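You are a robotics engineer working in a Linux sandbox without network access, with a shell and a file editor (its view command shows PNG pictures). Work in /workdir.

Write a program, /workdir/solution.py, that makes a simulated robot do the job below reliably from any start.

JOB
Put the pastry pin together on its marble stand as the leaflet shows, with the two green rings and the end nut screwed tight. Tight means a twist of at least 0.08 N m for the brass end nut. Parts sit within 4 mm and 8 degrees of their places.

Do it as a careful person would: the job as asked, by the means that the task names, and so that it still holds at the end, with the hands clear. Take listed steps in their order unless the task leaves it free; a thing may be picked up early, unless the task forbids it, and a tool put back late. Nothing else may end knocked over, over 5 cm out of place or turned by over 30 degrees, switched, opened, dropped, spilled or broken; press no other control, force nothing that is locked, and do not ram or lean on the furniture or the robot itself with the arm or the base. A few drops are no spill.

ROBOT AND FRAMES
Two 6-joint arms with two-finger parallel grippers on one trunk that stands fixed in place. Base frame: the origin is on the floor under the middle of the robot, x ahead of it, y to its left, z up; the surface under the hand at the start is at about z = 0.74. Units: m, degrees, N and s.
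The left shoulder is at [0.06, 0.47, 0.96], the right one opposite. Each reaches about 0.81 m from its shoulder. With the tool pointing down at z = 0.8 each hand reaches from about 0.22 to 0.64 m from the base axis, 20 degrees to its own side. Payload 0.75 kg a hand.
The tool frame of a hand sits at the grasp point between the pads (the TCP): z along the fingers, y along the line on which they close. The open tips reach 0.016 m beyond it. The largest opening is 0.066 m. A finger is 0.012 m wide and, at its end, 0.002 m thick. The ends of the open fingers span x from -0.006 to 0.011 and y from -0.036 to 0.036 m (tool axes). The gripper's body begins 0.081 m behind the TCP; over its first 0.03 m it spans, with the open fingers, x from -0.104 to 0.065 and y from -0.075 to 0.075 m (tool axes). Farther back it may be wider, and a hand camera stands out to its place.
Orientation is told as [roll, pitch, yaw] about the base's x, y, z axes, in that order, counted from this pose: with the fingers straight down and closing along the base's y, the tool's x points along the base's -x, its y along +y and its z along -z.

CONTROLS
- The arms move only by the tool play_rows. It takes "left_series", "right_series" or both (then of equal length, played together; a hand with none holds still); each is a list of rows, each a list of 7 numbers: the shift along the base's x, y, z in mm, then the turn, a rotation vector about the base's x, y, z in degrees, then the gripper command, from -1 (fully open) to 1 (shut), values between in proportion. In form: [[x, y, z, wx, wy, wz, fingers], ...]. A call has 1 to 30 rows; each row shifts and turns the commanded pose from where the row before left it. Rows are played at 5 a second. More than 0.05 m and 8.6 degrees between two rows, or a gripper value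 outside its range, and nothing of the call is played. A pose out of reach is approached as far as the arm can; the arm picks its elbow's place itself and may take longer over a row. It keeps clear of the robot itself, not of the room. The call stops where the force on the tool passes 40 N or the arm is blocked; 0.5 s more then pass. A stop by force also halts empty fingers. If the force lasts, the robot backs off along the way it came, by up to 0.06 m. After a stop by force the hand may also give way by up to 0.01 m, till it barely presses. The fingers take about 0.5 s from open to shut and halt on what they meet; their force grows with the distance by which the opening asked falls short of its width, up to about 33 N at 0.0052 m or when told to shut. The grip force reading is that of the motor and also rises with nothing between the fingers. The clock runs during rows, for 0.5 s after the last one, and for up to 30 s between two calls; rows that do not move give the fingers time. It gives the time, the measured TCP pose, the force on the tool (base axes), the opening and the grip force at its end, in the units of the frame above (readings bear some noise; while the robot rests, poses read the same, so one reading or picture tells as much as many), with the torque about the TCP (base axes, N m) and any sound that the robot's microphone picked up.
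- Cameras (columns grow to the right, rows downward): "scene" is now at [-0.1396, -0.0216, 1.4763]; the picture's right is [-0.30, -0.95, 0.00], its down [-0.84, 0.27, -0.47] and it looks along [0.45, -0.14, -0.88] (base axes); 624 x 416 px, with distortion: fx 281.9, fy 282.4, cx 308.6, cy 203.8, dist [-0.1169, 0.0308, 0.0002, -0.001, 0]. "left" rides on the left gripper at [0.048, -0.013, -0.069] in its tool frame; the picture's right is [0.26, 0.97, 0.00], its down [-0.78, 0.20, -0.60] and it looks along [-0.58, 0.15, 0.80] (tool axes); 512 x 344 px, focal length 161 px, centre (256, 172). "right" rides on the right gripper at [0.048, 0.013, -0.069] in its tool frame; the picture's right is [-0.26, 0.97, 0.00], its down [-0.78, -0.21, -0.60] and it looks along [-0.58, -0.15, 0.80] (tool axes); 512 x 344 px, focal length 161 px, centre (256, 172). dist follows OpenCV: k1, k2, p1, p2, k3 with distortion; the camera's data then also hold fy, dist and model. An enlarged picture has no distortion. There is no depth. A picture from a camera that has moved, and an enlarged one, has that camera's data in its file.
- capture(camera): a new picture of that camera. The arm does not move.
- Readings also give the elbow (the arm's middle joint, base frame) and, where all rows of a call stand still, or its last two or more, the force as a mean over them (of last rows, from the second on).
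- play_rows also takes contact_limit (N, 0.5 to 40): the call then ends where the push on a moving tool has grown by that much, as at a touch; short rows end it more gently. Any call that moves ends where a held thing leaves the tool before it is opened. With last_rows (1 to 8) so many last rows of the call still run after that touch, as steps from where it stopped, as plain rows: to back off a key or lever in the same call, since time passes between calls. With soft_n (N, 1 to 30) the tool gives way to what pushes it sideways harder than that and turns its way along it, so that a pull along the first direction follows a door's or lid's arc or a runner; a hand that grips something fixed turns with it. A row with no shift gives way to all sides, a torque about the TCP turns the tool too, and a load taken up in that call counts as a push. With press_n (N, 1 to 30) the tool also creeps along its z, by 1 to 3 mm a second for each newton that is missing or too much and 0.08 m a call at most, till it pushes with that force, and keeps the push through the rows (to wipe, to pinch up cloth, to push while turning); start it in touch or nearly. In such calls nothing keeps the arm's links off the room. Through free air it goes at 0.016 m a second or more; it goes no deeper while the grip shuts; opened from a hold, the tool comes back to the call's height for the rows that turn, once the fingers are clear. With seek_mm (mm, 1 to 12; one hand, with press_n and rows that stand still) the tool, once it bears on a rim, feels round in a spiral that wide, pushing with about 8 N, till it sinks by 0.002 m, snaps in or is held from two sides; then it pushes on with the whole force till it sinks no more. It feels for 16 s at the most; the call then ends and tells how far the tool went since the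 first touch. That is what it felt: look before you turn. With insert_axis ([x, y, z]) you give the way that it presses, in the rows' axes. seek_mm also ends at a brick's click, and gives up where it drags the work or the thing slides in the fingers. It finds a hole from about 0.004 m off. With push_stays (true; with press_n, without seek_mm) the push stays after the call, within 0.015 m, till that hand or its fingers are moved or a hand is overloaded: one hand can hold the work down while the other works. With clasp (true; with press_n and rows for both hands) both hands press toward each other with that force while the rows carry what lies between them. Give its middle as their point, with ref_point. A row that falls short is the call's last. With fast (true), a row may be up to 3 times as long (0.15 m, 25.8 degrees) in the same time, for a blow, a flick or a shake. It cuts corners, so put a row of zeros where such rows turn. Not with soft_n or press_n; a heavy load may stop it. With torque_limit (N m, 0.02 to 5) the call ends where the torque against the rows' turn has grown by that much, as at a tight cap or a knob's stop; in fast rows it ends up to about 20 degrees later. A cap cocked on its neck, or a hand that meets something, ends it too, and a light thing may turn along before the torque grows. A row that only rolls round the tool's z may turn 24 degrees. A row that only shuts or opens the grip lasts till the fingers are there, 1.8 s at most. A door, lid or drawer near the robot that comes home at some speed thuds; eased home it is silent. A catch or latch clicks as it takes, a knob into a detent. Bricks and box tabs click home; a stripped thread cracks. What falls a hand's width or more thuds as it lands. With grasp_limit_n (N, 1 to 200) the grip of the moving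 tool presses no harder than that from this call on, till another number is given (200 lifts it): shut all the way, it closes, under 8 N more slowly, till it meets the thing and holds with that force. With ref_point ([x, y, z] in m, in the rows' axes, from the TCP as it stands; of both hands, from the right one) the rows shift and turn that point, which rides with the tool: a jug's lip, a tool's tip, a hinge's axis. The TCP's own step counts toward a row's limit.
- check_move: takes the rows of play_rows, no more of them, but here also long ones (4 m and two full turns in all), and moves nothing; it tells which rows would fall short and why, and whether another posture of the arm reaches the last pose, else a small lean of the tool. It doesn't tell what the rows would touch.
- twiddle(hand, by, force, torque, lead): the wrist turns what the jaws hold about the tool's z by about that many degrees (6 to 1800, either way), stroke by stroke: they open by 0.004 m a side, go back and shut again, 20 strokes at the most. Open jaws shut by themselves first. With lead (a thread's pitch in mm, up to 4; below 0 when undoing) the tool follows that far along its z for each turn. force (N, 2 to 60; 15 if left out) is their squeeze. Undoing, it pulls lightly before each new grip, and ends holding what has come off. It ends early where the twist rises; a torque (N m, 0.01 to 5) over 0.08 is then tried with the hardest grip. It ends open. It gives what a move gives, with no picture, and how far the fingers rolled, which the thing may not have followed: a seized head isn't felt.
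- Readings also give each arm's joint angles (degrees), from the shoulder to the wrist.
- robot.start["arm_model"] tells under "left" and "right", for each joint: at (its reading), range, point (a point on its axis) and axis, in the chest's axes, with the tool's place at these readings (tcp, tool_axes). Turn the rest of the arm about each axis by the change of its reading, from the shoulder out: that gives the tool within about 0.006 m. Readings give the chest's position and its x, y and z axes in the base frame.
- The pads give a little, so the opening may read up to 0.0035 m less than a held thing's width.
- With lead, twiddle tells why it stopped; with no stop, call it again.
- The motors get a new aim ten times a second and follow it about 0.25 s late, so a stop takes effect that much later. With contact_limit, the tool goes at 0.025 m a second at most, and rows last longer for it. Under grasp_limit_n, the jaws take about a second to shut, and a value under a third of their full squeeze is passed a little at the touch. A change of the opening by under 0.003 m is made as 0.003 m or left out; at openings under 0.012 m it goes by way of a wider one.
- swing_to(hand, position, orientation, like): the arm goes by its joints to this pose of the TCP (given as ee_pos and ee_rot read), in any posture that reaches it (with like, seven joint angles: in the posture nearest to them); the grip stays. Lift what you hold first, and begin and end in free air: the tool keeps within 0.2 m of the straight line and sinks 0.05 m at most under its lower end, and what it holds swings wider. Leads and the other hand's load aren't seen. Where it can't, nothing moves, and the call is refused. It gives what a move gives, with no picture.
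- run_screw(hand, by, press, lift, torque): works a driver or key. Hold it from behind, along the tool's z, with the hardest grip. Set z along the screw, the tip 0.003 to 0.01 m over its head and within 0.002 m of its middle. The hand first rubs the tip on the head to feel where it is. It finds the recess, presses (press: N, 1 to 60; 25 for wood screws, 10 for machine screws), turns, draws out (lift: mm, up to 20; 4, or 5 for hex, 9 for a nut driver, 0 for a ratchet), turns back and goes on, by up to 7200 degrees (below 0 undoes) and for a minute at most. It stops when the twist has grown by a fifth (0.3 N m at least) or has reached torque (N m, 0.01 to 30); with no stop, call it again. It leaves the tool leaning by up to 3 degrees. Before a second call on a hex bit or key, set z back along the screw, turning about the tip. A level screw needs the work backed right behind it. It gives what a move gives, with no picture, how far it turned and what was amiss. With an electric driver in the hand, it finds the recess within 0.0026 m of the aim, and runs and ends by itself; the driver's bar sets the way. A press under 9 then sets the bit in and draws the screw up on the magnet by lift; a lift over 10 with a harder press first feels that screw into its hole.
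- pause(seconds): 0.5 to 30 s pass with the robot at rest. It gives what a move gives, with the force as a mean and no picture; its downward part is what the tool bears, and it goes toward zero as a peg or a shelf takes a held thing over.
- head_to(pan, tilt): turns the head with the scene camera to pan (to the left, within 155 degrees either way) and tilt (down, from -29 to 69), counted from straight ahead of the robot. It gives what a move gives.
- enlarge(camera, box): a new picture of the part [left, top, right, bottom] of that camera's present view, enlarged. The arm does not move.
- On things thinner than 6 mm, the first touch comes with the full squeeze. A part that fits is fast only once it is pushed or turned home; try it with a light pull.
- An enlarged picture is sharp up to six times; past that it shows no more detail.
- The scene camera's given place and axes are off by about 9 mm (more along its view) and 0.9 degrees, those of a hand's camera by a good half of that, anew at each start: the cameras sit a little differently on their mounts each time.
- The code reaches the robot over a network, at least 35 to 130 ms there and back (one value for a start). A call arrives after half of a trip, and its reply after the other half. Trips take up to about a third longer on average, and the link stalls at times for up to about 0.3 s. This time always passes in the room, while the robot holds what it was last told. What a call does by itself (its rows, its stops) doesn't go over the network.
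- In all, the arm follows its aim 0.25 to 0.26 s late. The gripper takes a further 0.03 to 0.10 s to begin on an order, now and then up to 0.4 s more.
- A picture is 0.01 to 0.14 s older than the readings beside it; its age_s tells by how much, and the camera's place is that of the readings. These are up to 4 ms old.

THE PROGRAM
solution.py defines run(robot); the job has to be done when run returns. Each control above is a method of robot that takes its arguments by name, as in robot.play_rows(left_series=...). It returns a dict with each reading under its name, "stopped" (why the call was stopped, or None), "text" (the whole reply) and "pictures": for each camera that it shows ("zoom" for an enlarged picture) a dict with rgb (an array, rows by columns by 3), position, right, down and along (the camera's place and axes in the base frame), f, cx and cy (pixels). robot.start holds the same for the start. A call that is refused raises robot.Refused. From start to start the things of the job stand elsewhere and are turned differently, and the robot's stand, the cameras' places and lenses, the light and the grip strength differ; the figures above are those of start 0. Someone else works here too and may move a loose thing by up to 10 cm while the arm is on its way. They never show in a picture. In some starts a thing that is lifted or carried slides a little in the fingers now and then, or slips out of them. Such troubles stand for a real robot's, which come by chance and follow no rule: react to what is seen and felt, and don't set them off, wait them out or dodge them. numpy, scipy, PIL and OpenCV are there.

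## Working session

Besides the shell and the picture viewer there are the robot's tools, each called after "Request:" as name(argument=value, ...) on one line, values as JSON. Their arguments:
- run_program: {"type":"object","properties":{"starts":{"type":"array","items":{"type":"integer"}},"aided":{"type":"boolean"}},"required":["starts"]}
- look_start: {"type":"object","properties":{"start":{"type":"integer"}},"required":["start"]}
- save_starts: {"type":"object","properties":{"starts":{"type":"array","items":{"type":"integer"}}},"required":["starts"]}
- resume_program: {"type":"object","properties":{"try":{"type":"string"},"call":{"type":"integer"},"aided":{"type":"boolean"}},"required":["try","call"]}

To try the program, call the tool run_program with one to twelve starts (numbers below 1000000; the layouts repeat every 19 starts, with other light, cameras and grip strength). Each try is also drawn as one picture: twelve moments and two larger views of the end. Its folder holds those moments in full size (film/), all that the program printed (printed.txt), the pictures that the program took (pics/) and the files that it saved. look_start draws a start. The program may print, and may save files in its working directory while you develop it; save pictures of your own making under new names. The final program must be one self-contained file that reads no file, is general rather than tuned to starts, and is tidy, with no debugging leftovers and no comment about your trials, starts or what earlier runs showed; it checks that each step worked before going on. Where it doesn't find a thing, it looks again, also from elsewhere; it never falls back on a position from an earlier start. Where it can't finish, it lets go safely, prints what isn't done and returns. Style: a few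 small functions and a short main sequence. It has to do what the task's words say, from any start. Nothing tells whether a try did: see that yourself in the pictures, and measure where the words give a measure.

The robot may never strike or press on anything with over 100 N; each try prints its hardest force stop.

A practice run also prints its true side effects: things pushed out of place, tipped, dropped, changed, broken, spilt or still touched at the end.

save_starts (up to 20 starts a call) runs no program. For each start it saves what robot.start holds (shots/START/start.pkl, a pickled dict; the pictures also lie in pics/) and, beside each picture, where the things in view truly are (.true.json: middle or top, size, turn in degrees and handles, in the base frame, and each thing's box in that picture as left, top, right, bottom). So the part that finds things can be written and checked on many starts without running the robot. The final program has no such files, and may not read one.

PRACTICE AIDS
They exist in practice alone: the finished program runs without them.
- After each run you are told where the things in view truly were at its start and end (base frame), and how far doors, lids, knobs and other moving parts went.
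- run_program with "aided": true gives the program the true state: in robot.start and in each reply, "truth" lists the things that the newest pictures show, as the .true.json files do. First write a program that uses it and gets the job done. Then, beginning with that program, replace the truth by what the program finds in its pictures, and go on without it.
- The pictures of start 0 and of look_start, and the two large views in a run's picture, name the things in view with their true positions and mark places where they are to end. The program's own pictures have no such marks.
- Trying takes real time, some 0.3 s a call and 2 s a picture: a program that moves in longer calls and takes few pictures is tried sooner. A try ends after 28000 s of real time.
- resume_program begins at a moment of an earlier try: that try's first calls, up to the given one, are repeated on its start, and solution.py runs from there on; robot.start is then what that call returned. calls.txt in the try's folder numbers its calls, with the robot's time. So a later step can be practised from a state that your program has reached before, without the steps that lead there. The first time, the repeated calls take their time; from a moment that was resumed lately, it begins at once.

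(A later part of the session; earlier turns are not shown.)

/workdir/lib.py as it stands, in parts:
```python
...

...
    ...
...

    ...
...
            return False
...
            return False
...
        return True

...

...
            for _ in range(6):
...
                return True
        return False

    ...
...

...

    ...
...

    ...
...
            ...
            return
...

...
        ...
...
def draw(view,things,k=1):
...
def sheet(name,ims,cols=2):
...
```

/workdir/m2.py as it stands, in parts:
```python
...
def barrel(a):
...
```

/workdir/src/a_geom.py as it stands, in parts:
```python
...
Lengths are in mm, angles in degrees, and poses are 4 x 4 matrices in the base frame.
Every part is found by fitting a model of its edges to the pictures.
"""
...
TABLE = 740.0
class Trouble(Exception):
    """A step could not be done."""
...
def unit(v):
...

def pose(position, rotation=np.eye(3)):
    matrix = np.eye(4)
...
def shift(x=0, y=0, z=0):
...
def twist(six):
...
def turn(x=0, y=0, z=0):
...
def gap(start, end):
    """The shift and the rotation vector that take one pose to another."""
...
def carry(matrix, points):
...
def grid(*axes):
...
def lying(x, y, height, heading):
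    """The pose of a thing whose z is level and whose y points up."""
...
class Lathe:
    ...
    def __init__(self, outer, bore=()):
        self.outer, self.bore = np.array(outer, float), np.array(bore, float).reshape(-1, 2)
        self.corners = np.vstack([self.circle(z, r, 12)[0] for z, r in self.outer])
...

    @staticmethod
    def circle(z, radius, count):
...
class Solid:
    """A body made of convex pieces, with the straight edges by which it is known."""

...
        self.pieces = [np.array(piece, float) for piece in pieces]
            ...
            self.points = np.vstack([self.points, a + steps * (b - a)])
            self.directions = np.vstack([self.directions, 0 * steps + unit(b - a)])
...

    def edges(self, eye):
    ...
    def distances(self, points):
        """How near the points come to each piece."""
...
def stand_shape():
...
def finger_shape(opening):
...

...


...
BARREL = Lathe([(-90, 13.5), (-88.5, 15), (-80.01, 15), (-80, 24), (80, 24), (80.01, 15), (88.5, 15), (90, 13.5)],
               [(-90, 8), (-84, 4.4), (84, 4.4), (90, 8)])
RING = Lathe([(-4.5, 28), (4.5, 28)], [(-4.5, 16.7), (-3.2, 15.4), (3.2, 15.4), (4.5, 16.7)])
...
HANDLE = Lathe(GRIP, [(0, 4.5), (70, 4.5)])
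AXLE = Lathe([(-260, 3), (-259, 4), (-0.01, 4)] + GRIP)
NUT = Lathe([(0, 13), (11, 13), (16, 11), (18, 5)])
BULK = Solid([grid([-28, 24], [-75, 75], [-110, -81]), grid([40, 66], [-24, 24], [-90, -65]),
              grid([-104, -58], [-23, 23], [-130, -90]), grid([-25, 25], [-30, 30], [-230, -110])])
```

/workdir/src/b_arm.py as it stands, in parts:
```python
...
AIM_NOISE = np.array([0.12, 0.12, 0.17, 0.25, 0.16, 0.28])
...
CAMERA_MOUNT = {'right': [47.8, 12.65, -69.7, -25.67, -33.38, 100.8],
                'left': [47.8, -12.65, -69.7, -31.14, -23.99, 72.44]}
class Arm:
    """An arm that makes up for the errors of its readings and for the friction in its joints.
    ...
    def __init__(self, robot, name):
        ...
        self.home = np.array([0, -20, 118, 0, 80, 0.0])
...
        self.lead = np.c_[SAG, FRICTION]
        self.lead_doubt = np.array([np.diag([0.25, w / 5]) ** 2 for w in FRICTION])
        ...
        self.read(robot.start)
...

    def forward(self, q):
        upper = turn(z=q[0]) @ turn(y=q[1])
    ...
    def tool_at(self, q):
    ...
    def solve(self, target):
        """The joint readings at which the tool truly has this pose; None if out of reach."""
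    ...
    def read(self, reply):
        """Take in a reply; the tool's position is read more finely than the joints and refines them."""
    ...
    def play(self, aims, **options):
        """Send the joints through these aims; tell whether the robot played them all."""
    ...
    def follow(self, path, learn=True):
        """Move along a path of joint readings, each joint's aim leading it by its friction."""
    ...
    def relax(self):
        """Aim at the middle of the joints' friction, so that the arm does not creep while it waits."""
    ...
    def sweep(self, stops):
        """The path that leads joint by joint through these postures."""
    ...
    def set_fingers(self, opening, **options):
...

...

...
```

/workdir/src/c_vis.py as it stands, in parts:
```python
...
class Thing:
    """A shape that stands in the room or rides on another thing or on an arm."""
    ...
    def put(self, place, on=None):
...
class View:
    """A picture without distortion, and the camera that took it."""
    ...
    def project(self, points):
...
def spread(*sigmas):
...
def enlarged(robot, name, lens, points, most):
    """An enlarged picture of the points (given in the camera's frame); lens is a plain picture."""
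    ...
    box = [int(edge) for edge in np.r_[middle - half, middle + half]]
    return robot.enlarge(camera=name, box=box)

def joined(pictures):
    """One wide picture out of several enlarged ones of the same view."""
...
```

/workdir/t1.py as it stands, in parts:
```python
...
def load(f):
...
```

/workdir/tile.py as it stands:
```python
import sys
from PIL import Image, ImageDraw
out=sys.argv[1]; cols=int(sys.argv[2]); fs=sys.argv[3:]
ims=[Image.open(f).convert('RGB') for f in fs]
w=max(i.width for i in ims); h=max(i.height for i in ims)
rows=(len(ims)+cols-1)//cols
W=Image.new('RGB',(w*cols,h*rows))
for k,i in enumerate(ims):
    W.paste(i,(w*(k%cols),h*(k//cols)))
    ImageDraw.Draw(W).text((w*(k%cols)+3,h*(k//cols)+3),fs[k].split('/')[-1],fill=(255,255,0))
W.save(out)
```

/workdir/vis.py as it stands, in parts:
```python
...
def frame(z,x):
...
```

View /workdir/v/a.png

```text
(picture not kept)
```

```bash
cd /workdir/src; python3 - <<'E'
s=open('a_geom.py').read()
s=s.replace("""        self.corners = np.vstack([self.circle(z, r, 12)[0] for z, r in self.outer])
""","""        self.corners = np.vstack([self.circle(z, r, 12)[0] for z, r in self.outer])
        levels = np.arange(self.outer[0, 0], self.outer[-1, 0], 8)
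        self.cloud = np.vstack([self.corners] + [self.circle(z, np.interp(z, *self.outer.T), 12)[0] for z in levels])
""")
s=s.replace("""    def __init__(self, pieces, lines=()):""","""    def __init__(self, pieces, lines=(), cloud=None):""")
s=s.replace("""0 * steps + unit(b - a)])
""","""0 * steps + unit(b - a)])
        self.cloud = self.points if cloud is None else cloud
""")
s=s.replace("""STAND = stand_shape()
""",'''def leaflet_shape():
    """A card that leans back by 30 degrees from its lower edge."""
    corners = grid([0, -4], [2, 306], [-210, 210])
    lines = [((0, 2, -210), (0, 2, 0)), ((0, 2, 0), (0, 2, 210))] + [((0, 2, z), (0, 306, z)) for z in (-210, 210)]
    face = grid([0], np.arange(2, 307, 16), np.arange(-210, 211, 15))
    return Solid([carry(turn(z=30), corners)], carry(turn(z=30), np.array(lines)), carry(turn(z=30), face))


STAND, LEAFLET = stand_shape(), leaflet_shape()
''')
open('a_geom.py','w').write(s)
s=open('b_arm.py').read()
s=s.replace("""        self.error, self.doubt = np.zeros(15), np.diag([2.0] * 6 + [15] * 3 + [0.6] * 3 + [0.15] * 3) ** 2
""","""        self.error, self.doubt = np.zeros(15), spread(*[2] * 6, 15, 15, 8, *LOCAL_ERROR)
""")
s=s.replace("CAMERA_MOUNT =","LOCAL_ERROR = (0.7, 0.7, 0.7, 0.2, 0.2, 0.2)\nCAMERA_MOUNT =")
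s=s.replace("""        self.sent = self.forward(self.joints)

""","""        self.sent, self.seen_from = self.forward(self.joints), self.joints
        self.camera = Thing(name, place=twist(CAMERA_MOUNT[name]), on=self)

""",1)
s+='''
    def fingers(self):
        return Thing('fingers', finger_shape(self.opening), on=self)

    def view(self, points, screens=()):
        """A picture of these points from the hand's camera."""
        kept = np.exp(-norm(self.joints - self.seen_from) / 60)
        fade = np.r_[np.ones(9), np.full(6, kept)]
        self.error, self.seen_from = self.error * fade, self.joints
        self.doubt = self.doubt * np.outer(fade, fade) + (1.02 - kept ** 2) * spread(*[0] * 9, *LOCAL_ERROR)
        self.play([self.joints + self.lead[:, 0]] * 0)
        lens = self.robot.start['pictures'][self.name]
        reply = enlarged(self.robot, self.name, lens, carry(inv(self.camera.pose), points), 2.2)
        self.read(reply)
        return View(self.camera, reply['pictures']['zoom'], [self.fingers(), *screens])
'''
s=s.replace("        self.play([self.joints + self.lead[:, 0]] * 0)\n","")
open('b_arm.py','w').write(s)
s=open('c_vis.py').read()
s=s.replace("box=box)['pictures']['zoom']","box=box)")
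open('c_vis.py','w').write(s)
E
cat > d_bench.py <<'E'


# ---------------------------------------------------------------- what stands where

AXIS_HEIGHT = 49.9
SURVEYED = grid(np.arange(-190, 191, 3), np.arange(-420, 421, 3), [0])
LEVEL = spread(9, 0.5, 9, 0.3, 3, 0)
UPRIGHT = spread(9, 9, 0.3, 0.3, 0.3, 0)
TINTS = {'green ring': lambda green, blue, light: (green > 0.45) & (blue < 0.42),
         'loose handle': lambda green, blue, light: (light < -0.3) & (green < 0.1),
         'end nut': lambda green, blue, light: (blue < -0.3) & (green > -0.2)}


class Bench:
    """The arms and all that is known about the table."""

    def __init__(self, robot):
        self.robot = robot
        self.arms = self.left, self.right = Arm(robot, 'left'), Arm(robot, 'right')
        self.head, self.lens = Thing('scene'), None
        self.stand, self.leaflet = Thing('stand', STAND), Thing('leaflet', LEAFLET)
        self.barrel, self.axle = Thing('barrel', BARREL), Thing('axle', AXLE)
        self.handle, self.nut = Thing('loose handle', HANDLE), Thing('end nut', NUT)
        self.rings = [Thing('green ring', RING), Thing('green ring', RING)]
        self.things, self.clutter = [], np.zeros((0, 3))

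    def scene_view(self, *regions):
        """A picture from the head that takes in all these sets of points."""
        back = inv(self.head.pose)
        replies = [enlarged(self.robot, 'scene', self.lens, carry(back, points), 6) for points in regions]
        return View(self.head, joined([reply['pictures']['zoom'] for reply in replies]))

    def table_view(self):
        return self.scene_view(*[grid([260, 640], span, [TABLE, TABLE + 60]) for span in ([-440, 20], [-20, 440])])

    def survey(self, tilt):
        """Find everything from the head; the large things also set the camera's pose right."""
        self.robot.head_to(pan=0, tilt=tilt)
        self.lens = picture = self.robot.capture(camera='scene')['pictures']['scene']
        axes = Rotation.from_matrix(np.c_[picture['right'], picture['down'], picture['along']])
        self.head.put(pose(np.array(picture['position']) * 1000, axes.as_matrix()))
        view, self.things = self.table_view(), []
        large = [self.stand, self.barrel, self.axle]
        if not all(self.search(view, thing, spread(9, 12, 9, 0.3, 3, 0)) for thing in large):
            return False
        heights = [thing.pose[2, 3] - TABLE - rest for thing, rest in zip(large, (0, 41, 26))]
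        for thing in large + [self.head]:
            thing.put(shift(z=-np.median(heights)) @ thing.pose)
        self.stand.put(lying(*self.stand.pose[:2, 3], 0, heading_of(self.stand)))
        fit(view, large, {self.head: spread(9, 9, 9, 0.9, 0.9, 0.9), self.stand: spread(9, 0, 9, 0, 3, 0),
                          self.barrel: spread(9, 3, 9, 0.3, 3, 0), self.axle: spread(9, 3, 9, 0.5, 3, 0)})
        self.search(view, self.leaflet)
        if not all(self.search(view, thing) for thing in [self.handle, self.nut] + self.rings):
            return False
        self.map_clutter(view)
        return True

    def resting_poses(self, thing):
        """The ways in which the thing may rest, the usual ones first, with how they may vary."""
        across, around = range(63, 118, 3), range(0, 360, 6)
        if thing is self.stand:
            return [([lying(450, 0, 0, h) for h in across], LEVEL)]
        if thing is self.leaflet:
            return [([lying(560, 0, 0, h) for h in across], LEVEL)]
        if thing is self.barrel:
            return [([lying(450, 0, 41, h) for h in across], LEVEL)]
        if thing is self.axle:
            return [([lying(450, 0, 26, h - 180) @ shift(z=95) for h in across], LEVEL)]
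        return [([shift(450, 0, TABLE - thing.shape.outer[0, 0])], UPRIGHT)]

    def search(self, view, thing, doubt=None):
        """Look for the thing all over the table."""
        others = [other for other in self.things if other is not thing]
        tinted = self.tinted(view, thing)
        for places, usual in self.resting_poses(thing):
            scores, tried, view.screens = [], [], []
            for place in places:
                thing.put(place)
                spots = view.project(carry(place, thing.shape.corners.mean(0)) + SURVEYED)
                share = cv2.remap(cv2.blur(tinted, (31, 31)), np.float32(spots).reshape(-1, 127, 2), None, cv2.INTER_LINEAR)
                scores.append(view.scores([thing], SURVEYED) * share.ravel().clip(0, 0.2))
            scores, view.screens = np.array(scores), others
            for _ in range(6):
                k, spot = np.unravel_index(scores.argmax(), scores.shape)
                scores[:, norm(SURVEYED - SURVEYED[spot], axis=1) < 15] = 0
                thing.put(pose(SURVEYED[spot]) @ places[k])
                if all(norm(thing.pose[:3, 3] - other.pose[:3, 3]) > 15 for other in others):
                    quality = fit(view, [thing], {thing: usual if doubt is None else doubt})[0][0]
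                    tried.append((quality * min(1, tinted[silhouette(view, thing) > 0].mean() / 0.45), thing.pose))
            merit, place = max(tried, key=lambda entry: entry[0], default=(0, None))
            if merit > 0.45:
                thing.put(place)
                self.things = others + [thing]
                return True
        return False

    @staticmethod
    def tinted(view, thing):
        """Which pixels have the thing's colour, judged against the table's."""
        if thing.name not in TINTS:
            return np.ones(view.rgb.shape[:2], np.float32)
        red, green, blue = np.log(cv2.GaussianBlur(view.rgb, (0, 0), 1) + 6.0).transpose(2, 0, 1)
        table = tuple(view.project(SURVEYED[::50] * 0.7 + [470, 40, TABLE]).astype(int).clip(0, view.size - 1).T[::-1])
        return np.float32(TINTS[thing.name](*[c - np.median(c[table]) for c in (green - red, blue - green, green)]))

    def map_clutter(self, view):
        """Take every sharp edge that no known thing explains for something low that stands there."""
        slope = norm(np.dstack([cv2.Sobel(view.image, cv2.CV_32F, *d, scale=1 / 8) for d in ((1, 0), (0, 1))]), axis=2)
        for thing in self.things:
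            slope[cv2.dilate(silhouette(view, thing), np.ones((11, 11))) > 0] = 0
        spots = grid(np.arange(240, 660, 7), np.arange(-480, 481, 7), [TABLE])
        column, row = view.project(spots).astype(int).clip(0, view.size - 1).T
        spots = spots[cv2.dilate(slope, np.ones((7, 7)))[row, column] > 9]
        self.clutter = np.vstack([spots + [0, 0, height] for height in (12, 29)])

    def obstacles(self, *but):
        clouds = [carry(thing.pose, thing.shape.cloud) for thing in self.things if thing not in but]
        return np.vstack(clouds + [self.clutter])

    def look(self, arm, things, free, reach=6, turns=(0,), least=0.45):
        """Measure things with the hand's camera; this corrects both their poses and the arm's."""
        corners = np.vstack([carry(thing.pose, thing.shape.corners) for thing in things])
        margin = grid(*[[-reach - 8, reach + 8]] * 2, [0])
        view = arm.view((corners[:, None] + margin).reshape(-1, 3), [t for t in self.things if t not in things])
        steps = np.arange(-reach, reach + 0.1, 1 + reach / 40)
        shifts = grid(steps, steps, np.linspace(-1, 1, 5) * min(reach, 5 + reach / 5))
        return self.measure(view, things, {arm: arm.doubt, **free}, shifts, turns, least)

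    @staticmethod
    def measure(view, things, free, shifts, turns=(0,), least=0.45):
        """Search the shifts and turns, fit from the best, and keep the result if it is good."""
        before = {owner: owner.error for owner in free}
        centre, eye, found = pose(things[0].pose[:3, 3]), view.camera, []
        for angle in turns:
            spin = centre @ turn(z=angle) @ inv(centre)
            view.camera = Thing('trial', place=inv(spin) @ eye.pose)
            scores = view.scores(things, shifts @ spin[:3, :3])
            found.append((scores.max(), pose(shifts[scores.argmax()]) @ spin))
        view.camera = eye
        quality, doubt = fit(view, things, free, max(found, key=lambda entry: entry[0])[1])
        for owner in free:
            if quality[0] < least:
                owner.error = before[owner]
            elif isinstance(owner, Arm):
                owner.doubt = doubt[:15, :15]
            else:
                owner.put(owner.pose, owner.on)
        return quality[0] >= least


def heading_of(thing):
    return np.degrees(np.arctan2(thing.pose[1, 2], thing.pose[0, 2]))


def silhouette(view, thing):
    mask = np.zeros(view.rgb.shape[:2], np.uint8)
    corners = view.project(carry(thing.pose, thing.shape.corners)).astype(np.int32)
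    return cv2.fillConvexPoly(mask, cv2.convexHull(corners), 1)


# ---------------------------------------------------------------- planning

def hold(station, tilt, pinch=(2, 0, 12)):
    """A part's pose in the tool that pinches its axis at `station`, leaning from it by `tilt`."""
    return pose(pinch) @ turn(x=180) @ turn(y=tilt) @ shift(z=-station)


def clearance(tool, points, *solids):
    """The room round each piece of the solids, which are given in the tool's frame."""
    near = carry(inv(tool), points[norm(points - tool[:3, 3], axis=1) < 270])
    return np.concatenate([solid.distances(near) for solid in solids])


def heights(tool, solid):
    return np.array([carry(tool, piece)[:, 2].min() - TABLE for piece in solid.pieces])


def cost(arm, tool, fingers, points):
    """How cramped and how strained the arm is with its tool at this pose."""
    q = arm.solve(tool)
    if q is None or heights(tool, BULK).min() < 8:
        return np.inf
    room = clearance(tool, points, fingers, BULK)
    room[2:] = np.minimum(room[2:], heights(tool, BULK))
    crowding = ((np.array([8, 8, 20, 20, 20, 20]) - room).clip(0) ** 2).sum() / 10 + 30 * (room < 2).sum()
    strain = np.array([45 - q[2], 25 - q[4], abs(q[3]) - 140, abs(q[5]) - 145]).clip(0)
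    return crowding + (strain ** 2).sum() / 25 + norm(q - arm.home) / 100


def best_spin(arm, places, held, points, opening=66, step=10):
    """The cheapest turn about the part's axis for taking it through the places, and its cost."""
    fingers = finger_shape(opening)
    costs = []
    for spin in range(0, 360, step):
        tools = [place @ turn(z=spin) @ inv(held) for place in places]
        reached = all(arm.solve(tool) is not None for tool in tools)
        costs.append((max(cost(arm, tool, fingers, points) for tool in tools) if reached else np.inf, spin))
    return min(costs)


def travel(bench, arm, target):
    """Swing the arm to the target on the lowest way that keeps clear of things."""
    goal, points = arm.solve(target), bench.obstacles(arm.load)
    if goal is None:
        raise Trouble(f'the {arm.name} arm cannot reach its goal')
    solids = [finger_shape(arm.opening), BULK]
    if arm.load:
        solids.append(Solid([carry(inv(arm.pose) @ arm.load.pose, arm.load.shape.corners)]))

    def room(q):
        tool = arm.tool_at(q)
        return min(clearance(tool, points, *solids).min(), *[heights(tool, solid).min() for solid in solids])

    def raised(tool, rise):
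        inward = unit((arm.shoulder[:3, 3] - tool[:3, 3]) * [1, 1, 0])
        return arm.solve(pose(inward * rise / 3 + [0, 0, rise]) @ tool)

    enough, ways = min(30, room(arm.joints) - 3, room(goal) - 3), []
    for rises in sorted(grid(*[[0, 40, 90, 160]] * 2), key=sum):
        stops = [raised(tool, rise) for tool, rise in zip((arm.pose, target), rises) if rise]
        if all(stop is not None for stop in stops):
            path = arm.sweep(stops + [goal])
            ways.append((min(map(room, path)), path))
            if ways[-1][0] >= enough:
                break
    arm.follow(max(ways, key=lambda way: way[0])[1])


def go_home(bench, arm):
    travel(bench, arm, arm.tool_at(arm.home))
    arm.relax()


# ---------------------------------------------------------------- calibration

def calibrate_camera(arm):
    """Find how the hand's camera sits on its mount from where it sees the fingers."""
    for opening in (66, 40, 55):
        arm.set_fingers(opening)
        view = View(arm.camera, arm.robot.capture(camera=arm.name)['pictures'][arm.name])
        free = {arm.camera: spread(5, 5, 5, 0.5, 0.5, 0.5)}
        if Bench.measure(view, [arm.fingers()], free, grid(*[np.arange(-16, 17, 1.6)] * 3), least=0.65):
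            return
    raise Trouble(f'the {arm.name} camera does not show the fingers')


def calibrate_joints(bench, arm):
    """Look at the stand from postures that differ as much as they can."""
    centre = shift(*bench.stand.pose[:2, 3], TABLE + 25)
    points, fingers = bench.obstacles(), finger_shape(66)
    tools = [centre @ turn(z=spin) @ inv(hold(0, tilt, (10, 0, 115))) for tilt in (-45, -25, 20, 35) for spin in range(0, 360, 15)]
    tools = [tool for tool in tools if cost(arm, tool, fingers, points) < 12 and clearance(tool, points, fingers, BULK).min() > 38]
    visited, seen = [arm.home + [0, 0, 0, 0, 0, 0]], 0
    while seen < 4:
        tools = [tool for tool in tools if arm.solve(tool) is not None]
        if not tools or len(visited) > 9:
            raise Trouble(f'the {arm.name} hand cannot see the stand')
        apart = [min(norm((arm.solve(tool) - q) * [3, 2, 2, 1, 1, 0.7]) for q in visited) for tool in tools]
        travel(bench, arm, tools.pop(np.argmax(apart) if seen else np.argmin(apart)))
        visited.append(arm.joints)
        reach, turns = (28, (-3, 0, 3)) if seen else (50, (-7, -3.5, 0, 3.5, 7))
        seen += bench.look(arm, [bench.stand, bench.barrel], {bench.barrel: spread(1.5, 1.5, 1.5, 0.3, 0.5, 0)}, reach, turns)
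    go_home(bench, arm)
E
cat > dbg.py <<'E'

import pickle,time as _time,traceback
_fit=fit; _n=[0]; QUIET=[False]; LOG=open('log.txt','w')
def log(*a): print(*a,file=LOG,flush=True)
def fit(view,things,free,guess=None,**k):
    before={o:o.pose for o in free}
    q,c=_fit(view,things,free,guess,**k)
    if not QUIET[0]:
        _n[0]+=1
        cv2.imwrite(f'f{_n[0]:03d}.jpg',draw(view,things)[...,::-1])
        log(f'f{_n[0]:03d}',view.camera.name,[t.name for t in things],q,*[f'{o.name[:6]}{gap(before[o],o.pose)}' for o in free])
    return q,c
_search=Bench.search
def search(self,view,thing,*a,**k):
    QUIET[0]=True; r=_search(self,view,thing,*a,**k); QUIET[0]=False; log('search',thing.name,r,thing.pose[:3,3],thing.pose[:3,2]); return r
Bench.search=search
E
cat > x_cal.py <<'E'

def run(robot):
    bench=Bench(robot)
    for arm in bench.arms: arm.go_home(); calibrate_camera(arm)
    print(bench.survey(46))
    v=bench.table_view(); im=draw(v,bench.things)
    for p in v.project(bench.clutter[:len(bench.clutter)//2]-[0,0,12]): cv2.circle(im,tuple(p.astype(int)),1,(0,255,255),-1)
    cv2.imwrite('survey.jpg',im[...,::-1])
    for arm in bench.arms:
        calibrate_joints(bench,arm); log(arm.error,np.sqrt(np.diag(arm.doubt)))
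E
cat a_geom.py b_arm.py c_vis.py d_bench.py dbg_draw.py dbg.py x_cal.py > ../solution.py; cat a_geom.py b_arm.py c_vis.py d_bench.py dbg_draw.py > ../lib.py
cd ..; cat > t3.py <<'E'
from lib import *
import pickle,glob,time
ims=[]
for f in sorted(glob.glob('runs/013*/survey.pkl')):
    pics,truth,start=pickle.load(open(f,'rb'))
    class R:
        k=0
        def head_to(s,**k): pass
        def capture(s,camera): return {'pictures':{'scene':pics[0]}}
        def enlarge(s,**k): s.k+=1; return {'pictures':{'zoom':pics[2+s.k%2]}}
    R.start=start; b=Bench(R()); t0=time.time(); ok=b.survey(46)
    T={}
    for t in start['truth']: T.setdefault(t['name'],[]).append(np.array(t['centre'])*1000)
    off=b.stand.pose[:3,3]-T['marble pin stand'][0]
    print(f[9:16],ok,round(time.time()-t0),off[:2],*[min(norm((t.pose[:3,3]-off-c)[:2]) for c in T[n]).round(1) for t,n in((b.barrel,'pin barrel'),(b.handle,'loose pin handle'),(b.nut,'brass end nut'),(b.rings[0],'green gauge ring'),(b.rings[1],'green gauge ring'),(b.leaflet,'pastry pin leaflet'))],b.barrel.pose[2,3].round(1),b.axle.pose[2,3].round(1),b.axle.pose[2,2].round(3),len(b.clutter))
    v=b.table_view(); im=draw(v,b.things)
    for p in v.project(b.clutter[:len(b.clutter)//2]-[0,0,12]): cv2.circle(im,tuple(p.astype(int)),1,(0,255,255),-1)
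    ims.append(im)
sheet('v/a.png',ims[1:3],1)
E
python3 t3.py
```

```text
start12 True 9 [-8.13 12.42] 3.1 6.1 4.3 5.2 5.0 294.2 783.2 759.1 0.003 3120
start13 False 9 [18.5  -9.52] 0.6 0.5 6.8 1.0 12.9 333.4 780.1 765.5 0.001 0
start17 False 8 [1.3  1.61] 8.4 0.9 120.5 514.8 514.8 329.0 769.0 765.8 0.001 0
start2/ True 9 [12.92 13.61] 0.6 2.2 2.6 0.2 1.7 448.6 779.8 765.5 -0.001 3524
start3/ False 9 [ 8.2  -4.48] 0.9 2.6 245.6 3.4 14.8 355.3 779.5 742.5 0.001 0
start6/ True 9 [-16.91   6.21] 0.8 0.9 0.6 0.8 0.3 332.9 780.9 765.2 -0.0 4128
start8/ True 8 [ 6.8  -9.67] 0.6 1.7 1.8 2.2 0.4 364.8 780.3 769.0 -0.0 3434
```

View /workdir/v/a.png

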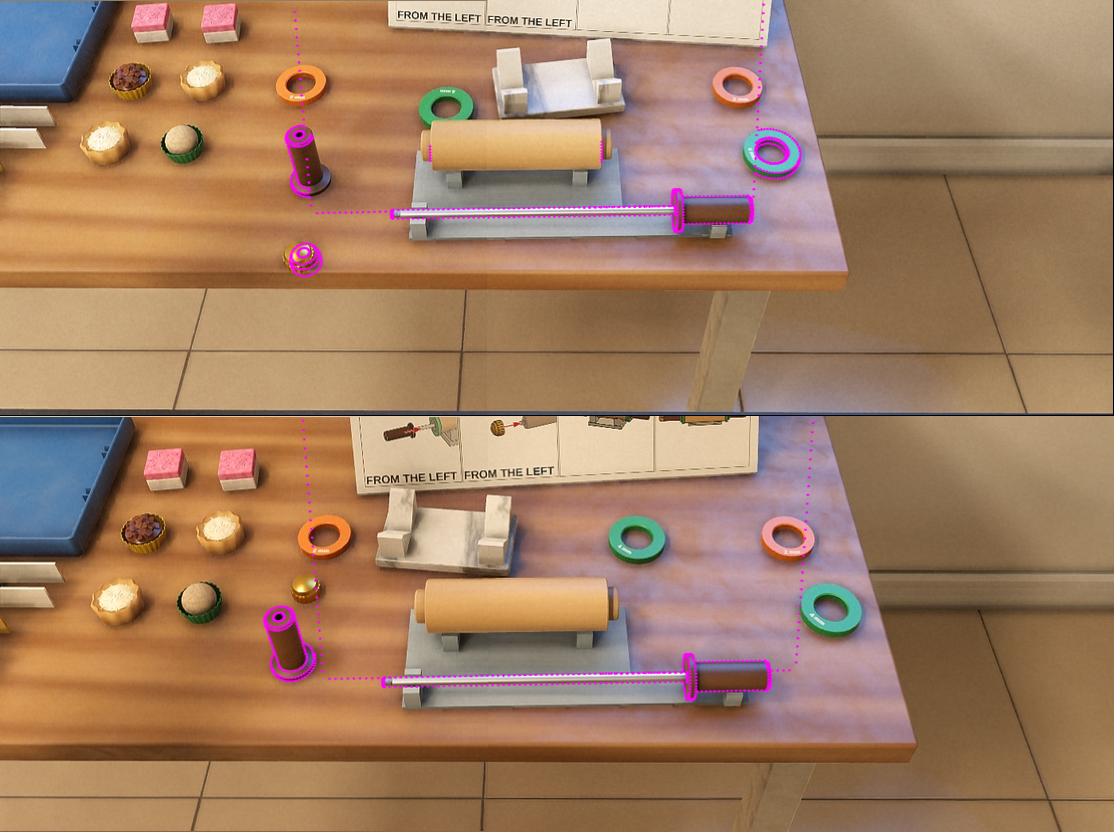

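```bash
cd /workdir/src; python3 - <<'E'
s=open('d_bench.py').read()
a=s.index("        large = [self.stand, self.barrel, self.axle]"); b=s.index("    def resting_poses")
s=s[:a]+'''        if not self.search(view, self.stand, spread(9, 14, 9, 0, 3, 0)):
            return False
        level = shift(z=TABLE - self.stand.pose[2, 3])
        for thing in (self.stand, self.head):
            thing.put(level @ thing.pose)
        if not all(self.search(view, thing) for thing in (self.barrel, self.axle)):
            return False
        fit(view, self.things, {self.head: spread(9, 9, 9, 0.9, 0.9, 0.9), self.stand: spread(9, 0, 9, 0, 3, 0),
                                self.barrel: LEVEL, self.axle: LEVEL})
        if not all(self.search(view, thing) for thing in [self.handle, self.nut] + self.rings):
            return False
        self.search(view, self.leaflet)
        self.map_clutter(view)
        return True

'''+s[b:]
s=s.replace("""            return [([lying(560, 0, 0, h) for h in across], LEVEL)]""","""            return [([lying(self.stand.pose[0, 3] + 240, 0, 0, h) for h in across], LEVEL)]""")
s=s.replace("""    def search(self, view, thing, doubt=None):
        \"\"\"Look for the thing all over the table.\"\"\"
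        others = [other for other in self.things if other is not thing]""","""    def search(self, view, thing, doubt=None):
        \"\"\"Look for the thing all over the table.\"\"\"
        others = [other for other in self.things if other not in (thing, self.leaflet)]""")
s=s.replace("self.things = others + [thing]","self.things += [thing] * (thing not in self.things)")
open('d_bench.py','w').write(s)
s=open('a_geom.py').read()
s=s.replace("[((0, 2, z), (0, 306, z)) for z in (-210, 210)]","[((0, 2, z), (0, 60, z)) for z in (-210, 210)]")
open('a_geom.py','w').write(s)
E
cat > ../mk.sh <<'E'
#!/bin/bash
cd /workdir/src
cat a_geom.py b_arm.py c_vis.py d_bench.py $(ls e_task.py 2>/dev/null) dbg_draw.py > ../lib.py
cat ../lib.py dbg.py $1 > ../solution.py
E
chmod +x ../mk.sh; ../mk.sh x_cal.py; cd ..; python3 t3.py
```

```text
start12 False 7 [-8.21 10.89] 1.6 1.6 285.4 423.8 423.8 662.7 781.1 766.1 -0.001 0
start13 False 7 [17.99 -9.46] 1.2 1.0 278.7 552.5 552.5 766.2 780.9 765.9 0.001 0
start17 True 9 [0.09 1.69] 0.7 0.9 181.2 0.4 1.1 430.0 780.9 765.9 0.001 4066
start2/ True 10 [12.51 13.73] 1.4 2.3 2.5 0.3 1.8 345.4 780.9 766.0 -0.0 4816
start3/ True 10 [ 7.13 -4.27] 0.8 3.0 243.3 4.4 2.1 389.9 780.8 765.9 0.001 3810
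start6/ True 10 [-16.89   6.16] 0.8 0.9 0.6 0.8 0.3 379.8 781.0 765.9 -0.0 4128
start8/ True 9 [ 6.89 -9.6 ] 0.7 1.9 2.1 2.4 0.5 397.7 781.0 766.0 0.001 4036
```

View /workdir/v/a.png

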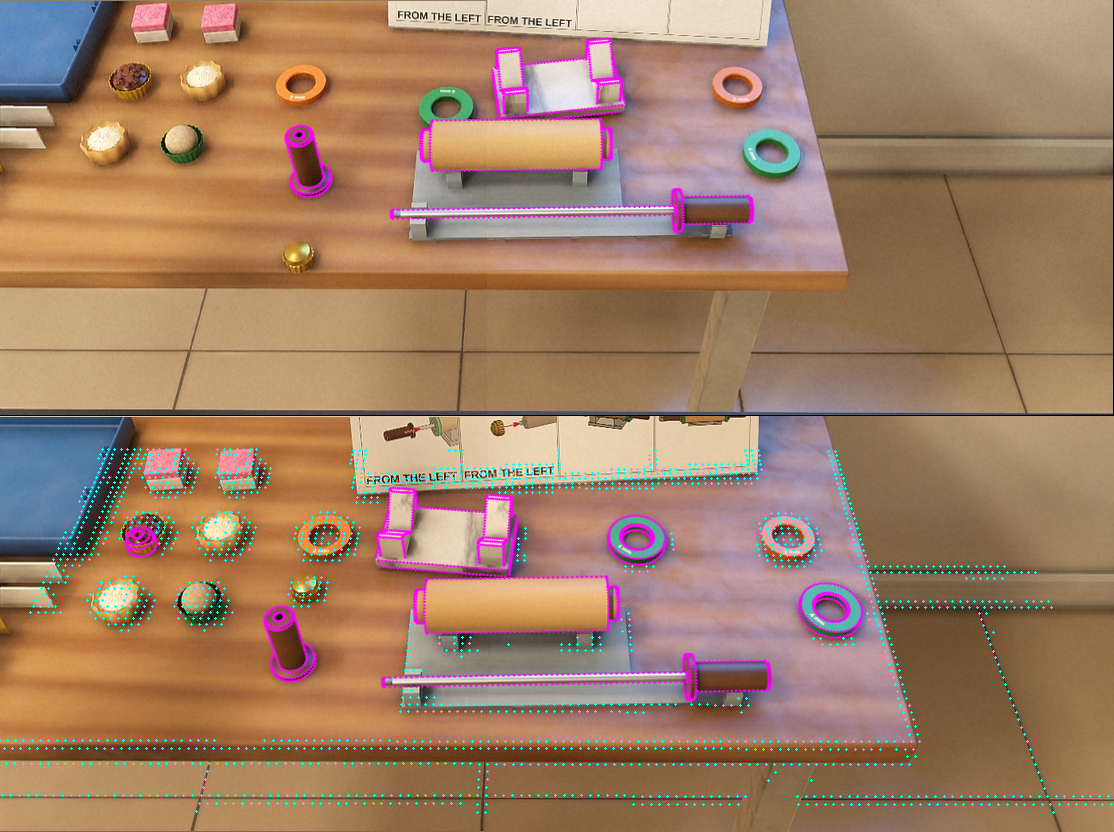

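```bash
cd /workdir/src; python3 - <<'E'
s=open('d_bench.py').read()
s=s.replace("""            return [([lying(self.stand.pose[0, 3] + 240, 0, 0, h) for h in across], LEVEL)]""","""            return [([lying(*self.stand.pose[:2, 3] + [110, 0], 0, h) for h in across], LEVEL)]""")
s=s.replace("""        tinted = self.tinted(view, thing)
""","""        tinted = self.tinted(view, thing)
        region = SURVEYED / 2.8 if thing is self.leaflet else SURVEYED
""")
a=s.index("    def search("); b=s.index("    @staticmethod\n    def tinted")
body=s[a:b]; i=body.index("        for places, usual")
s=s[:a]+body[:i]+body[i:].replace("SURVEYED","region")+s[b:]
open('d_bench.py','w').write(s)
E
cat > x_cal.py <<'E'

def run(robot):
    bench=Bench(robot)
    for arm in bench.arms: arm.go_home(); calibrate_camera(arm)
    T={t['name']:np.array(t['centre'])*1000 for t in robot.start['truth']}
    print(bench.survey(46))
    for arm in bench.arms:
        calibrate_joints(bench,arm); log(arm.error,np.sqrt(np.diag(arm.doubt)))
    a=bench.left; off=bench.stand.pose[:3,3]-T['marble pin stand']; off[2]=0; out=[]
    for name in('brass end nut','loose pin handle'):
      c=T[name]+off
      for tilt,d in((33,60),(0,50),(-25,55)):
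        if 'handle' in name: d+=25
        h=hold(0,tilt,(2,0,d)) if tilt<30 else hold(d,tilt); cs,sp=best_spin(a,[pose(c)],h,bench.obstacles())
        log(name,tilt,cs,sp)
        if cs>50: continue
        travel(bench,a,pose(c)@turn(z=sp)@inv(h))
        r=enlarged(robot,'left',robot.start['pictures']['left'],carry(inv(a.camera.pose),c+grid(*[[-1,1]]*3)*(20 if 'nut' in name else 36)),6); a.read(r)
        out.append((name,r['pictures']['zoom'],a.camera.pose,c))
    pickle.dump(out,open('close.pkl','wb'))
E
../mk.sh x_cal.py
```

```text
(no output)
```

Request:
run_program(starts=[6], aided=true)

```text
start 6: the program crashed; ended at 26 s after 13 calls; force stops 0; side effects: none; picture: runs/014_start6/film.png
truly, at the start (base frame, m): marble pin stand middle [0.525, -0.062, 0.762], turned -88.0 degrees; pin barrel middle [0.418, -0.014, 0.781], turned -174.0 degrees; green gauge ring middle [0.531, -0.194, 0.744], turned 112.0 degrees; green gauge ring middle [0.39, -0.302, 0.744], turned 111.0 degrees; handled axle middle [0.355, -0.071, 0.766], turned 92.0 degrees; loose pin handle middle [0.529, 0.069, 0.775], turned -8.0 degrees; brass end nut middle [0.446, 0.137, 0.749], turned -76.0 degrees; notched rest middle [0.393, -0.067, 0.754], turned -84.0 degrees; tamarind ball middle [0.44, 0.267, 0.755], turned -97.0 degrees; orange gauge ring middle [0.525, -0.295, 0.744], turned -90.0 degrees; orange gauge ring middle [0.525, 0.165, 0.744], turned -90.0 degrees; coconut tart middle [0.525, 0.267, 0.751], turned -90.0 degrees; coconut tart middle [0.44, 0.343, 0.751], turned -97.0 degrees; coconut drop middle [0.525, 0.343, 0.754], turned -90.0 degrees; pastry pin leaflet middle [0.71, -0.07, 0.873], turned -96.0 degrees; pink coconut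 square middle [0.61, 0.267, 0.754], turned -83.0 degrees
truly, at the end (base frame, m): marble pin stand middle [0.525, -0.062, 0.762], turned -88.0 degrees; pin barrel middle [0.418, -0.014, 0.781], turned -174.0 degrees; green gauge ring middle [0.531, -0.194, 0.744], turned 112.0 degrees; green gauge ring middle [0.39, -0.302, 0.744], turned 111.0 degrees; handled axle middle [0.355, -0.071, 0.766], turned 92.0 degrees; loose pin handle middle [0.474, 0.094, 0.775], turned -7.0 degrees; brass end nut middle [0.446, 0.137, 0.749], turned -76.0 degrees; notched rest middle [0.393, -0.067, 0.754], turned -84.0 degrees; orange gauge ring middle [0.525, 0.165, 0.744], turned -90.0 degrees; pastry pin leaflet middle [0.71, -0.07, 0.873], turned -96.0 degrees; coconut tart middle [0.525, 0.267, 0.751], turned -90.0 degrees; tamarind ball middle [0.44, 0.267, 0.755], turned -97.0 degrees; pink coconut square middle [0.61, 0.267, 0.754], turned -83.0 degrees; orange gauge ring middle [0.525, -0.295, 0.744], turned -90.0 degrees; coconut drop middle [0.525, 0.343, 0.754], turned -90.0 degrees; coconut tart middle [0.44, 0.343, 0.751], turned -97.0 degrees
True
Traceback (most recent call last):
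  File "solution.py", line 802, in run
    calibrate_joints(bench,arm); log(arm.error,np.sqrt(np.diag(arm.doubt)))
    ~~~~~~~~~~~~~~~~^^^^^^^^^^^
  File "solution.py", line 764, in calibrate_joints
    seen += bench.look(arm, [bench.stand, bench.barrel], {bench.barrel: spread(1.5, 1.5, 1.5, 0.3, 0.5, 0)}, reach, turns)
            ~~~~~~~~~~^^^^^^^^^^^^^^^^^^^^^^^^^^^^^^^^^^^^^^^^^^^^^^^^^^^^^^^^^^^^^^^^^^^^^^^^^^^^^^^^^^^^^^^^^^^^^^^^^^^^
  File "solution.py", line 626, in look
    view = arm.view((corners[:, None] + margin).reshape(-1, 3), [t for t in self.things if t not in things])
  File "solution.py", line 349, in view
    self.read(reply)
    ~~~~~~~~~^^^^^^^
  File "solution.py", line 246, in read
    q = np.delete(reply[self.name + '_joint angles'], 2) * self.signs
                  ~~~~~^^^^^^^^^^^^^^^^^^^^^^^^^^^^^
KeyError: 'left_joint angles'
```

```bash
cd /workdir; d=$(ls -d runs/* | tail -1); cat $d/log.txt | cut -c1-230; python3 tile.py v/a.png 3 $(ls $d/pics/*zoom.png | tail -6)
```

```text
f001 left ['fingers'] [0.9] left[ 0.85  5.08 -0.33 -0.36 -0.03  0.26]
f002 right ['fingers'] [0.87] right[-3.09  1.55  0.51  0.17  0.07  0.04]
search stand True [507.17 -54.87 737.67] [-0.02  1.    0.  ]
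search barrel True [401.62  -6.48 780.99] [-0.1  1.   0. ]
search axle True [ 348.37 -157.94  765.99] [ 0.1 -1.  -0. ]
f003 scene ['stand', 'barrel', 'axle'] [0.84 0.86 0.86] scene[-3.47  2.88 -3.79 -0.39 -0.35  0.12] stand[ 1.46 -0.87  0.    0.   -0.    0.29] barrel[ 0.56 -0.86 -0.01  0.    0.    0.4 ] axle[ 1.45 -1.16  0.01  0.01  0.    0.38]
search loose handle True [513.65  75.13 740.  ] [ 0. -0.  1.]
search end nut True [429.93 143.85 740.  ] [-0. -0.  1.]
search green ring True [ 513.91 -188.01  744.48] [ 0. -0.  1.]
search green ring True [ 373.66 -295.31  744.49] [ 0. -0.  1.]
search leaflet False [ 550.35 -206.27  739.99] [ 0.44  0.9  -0.  ]
```

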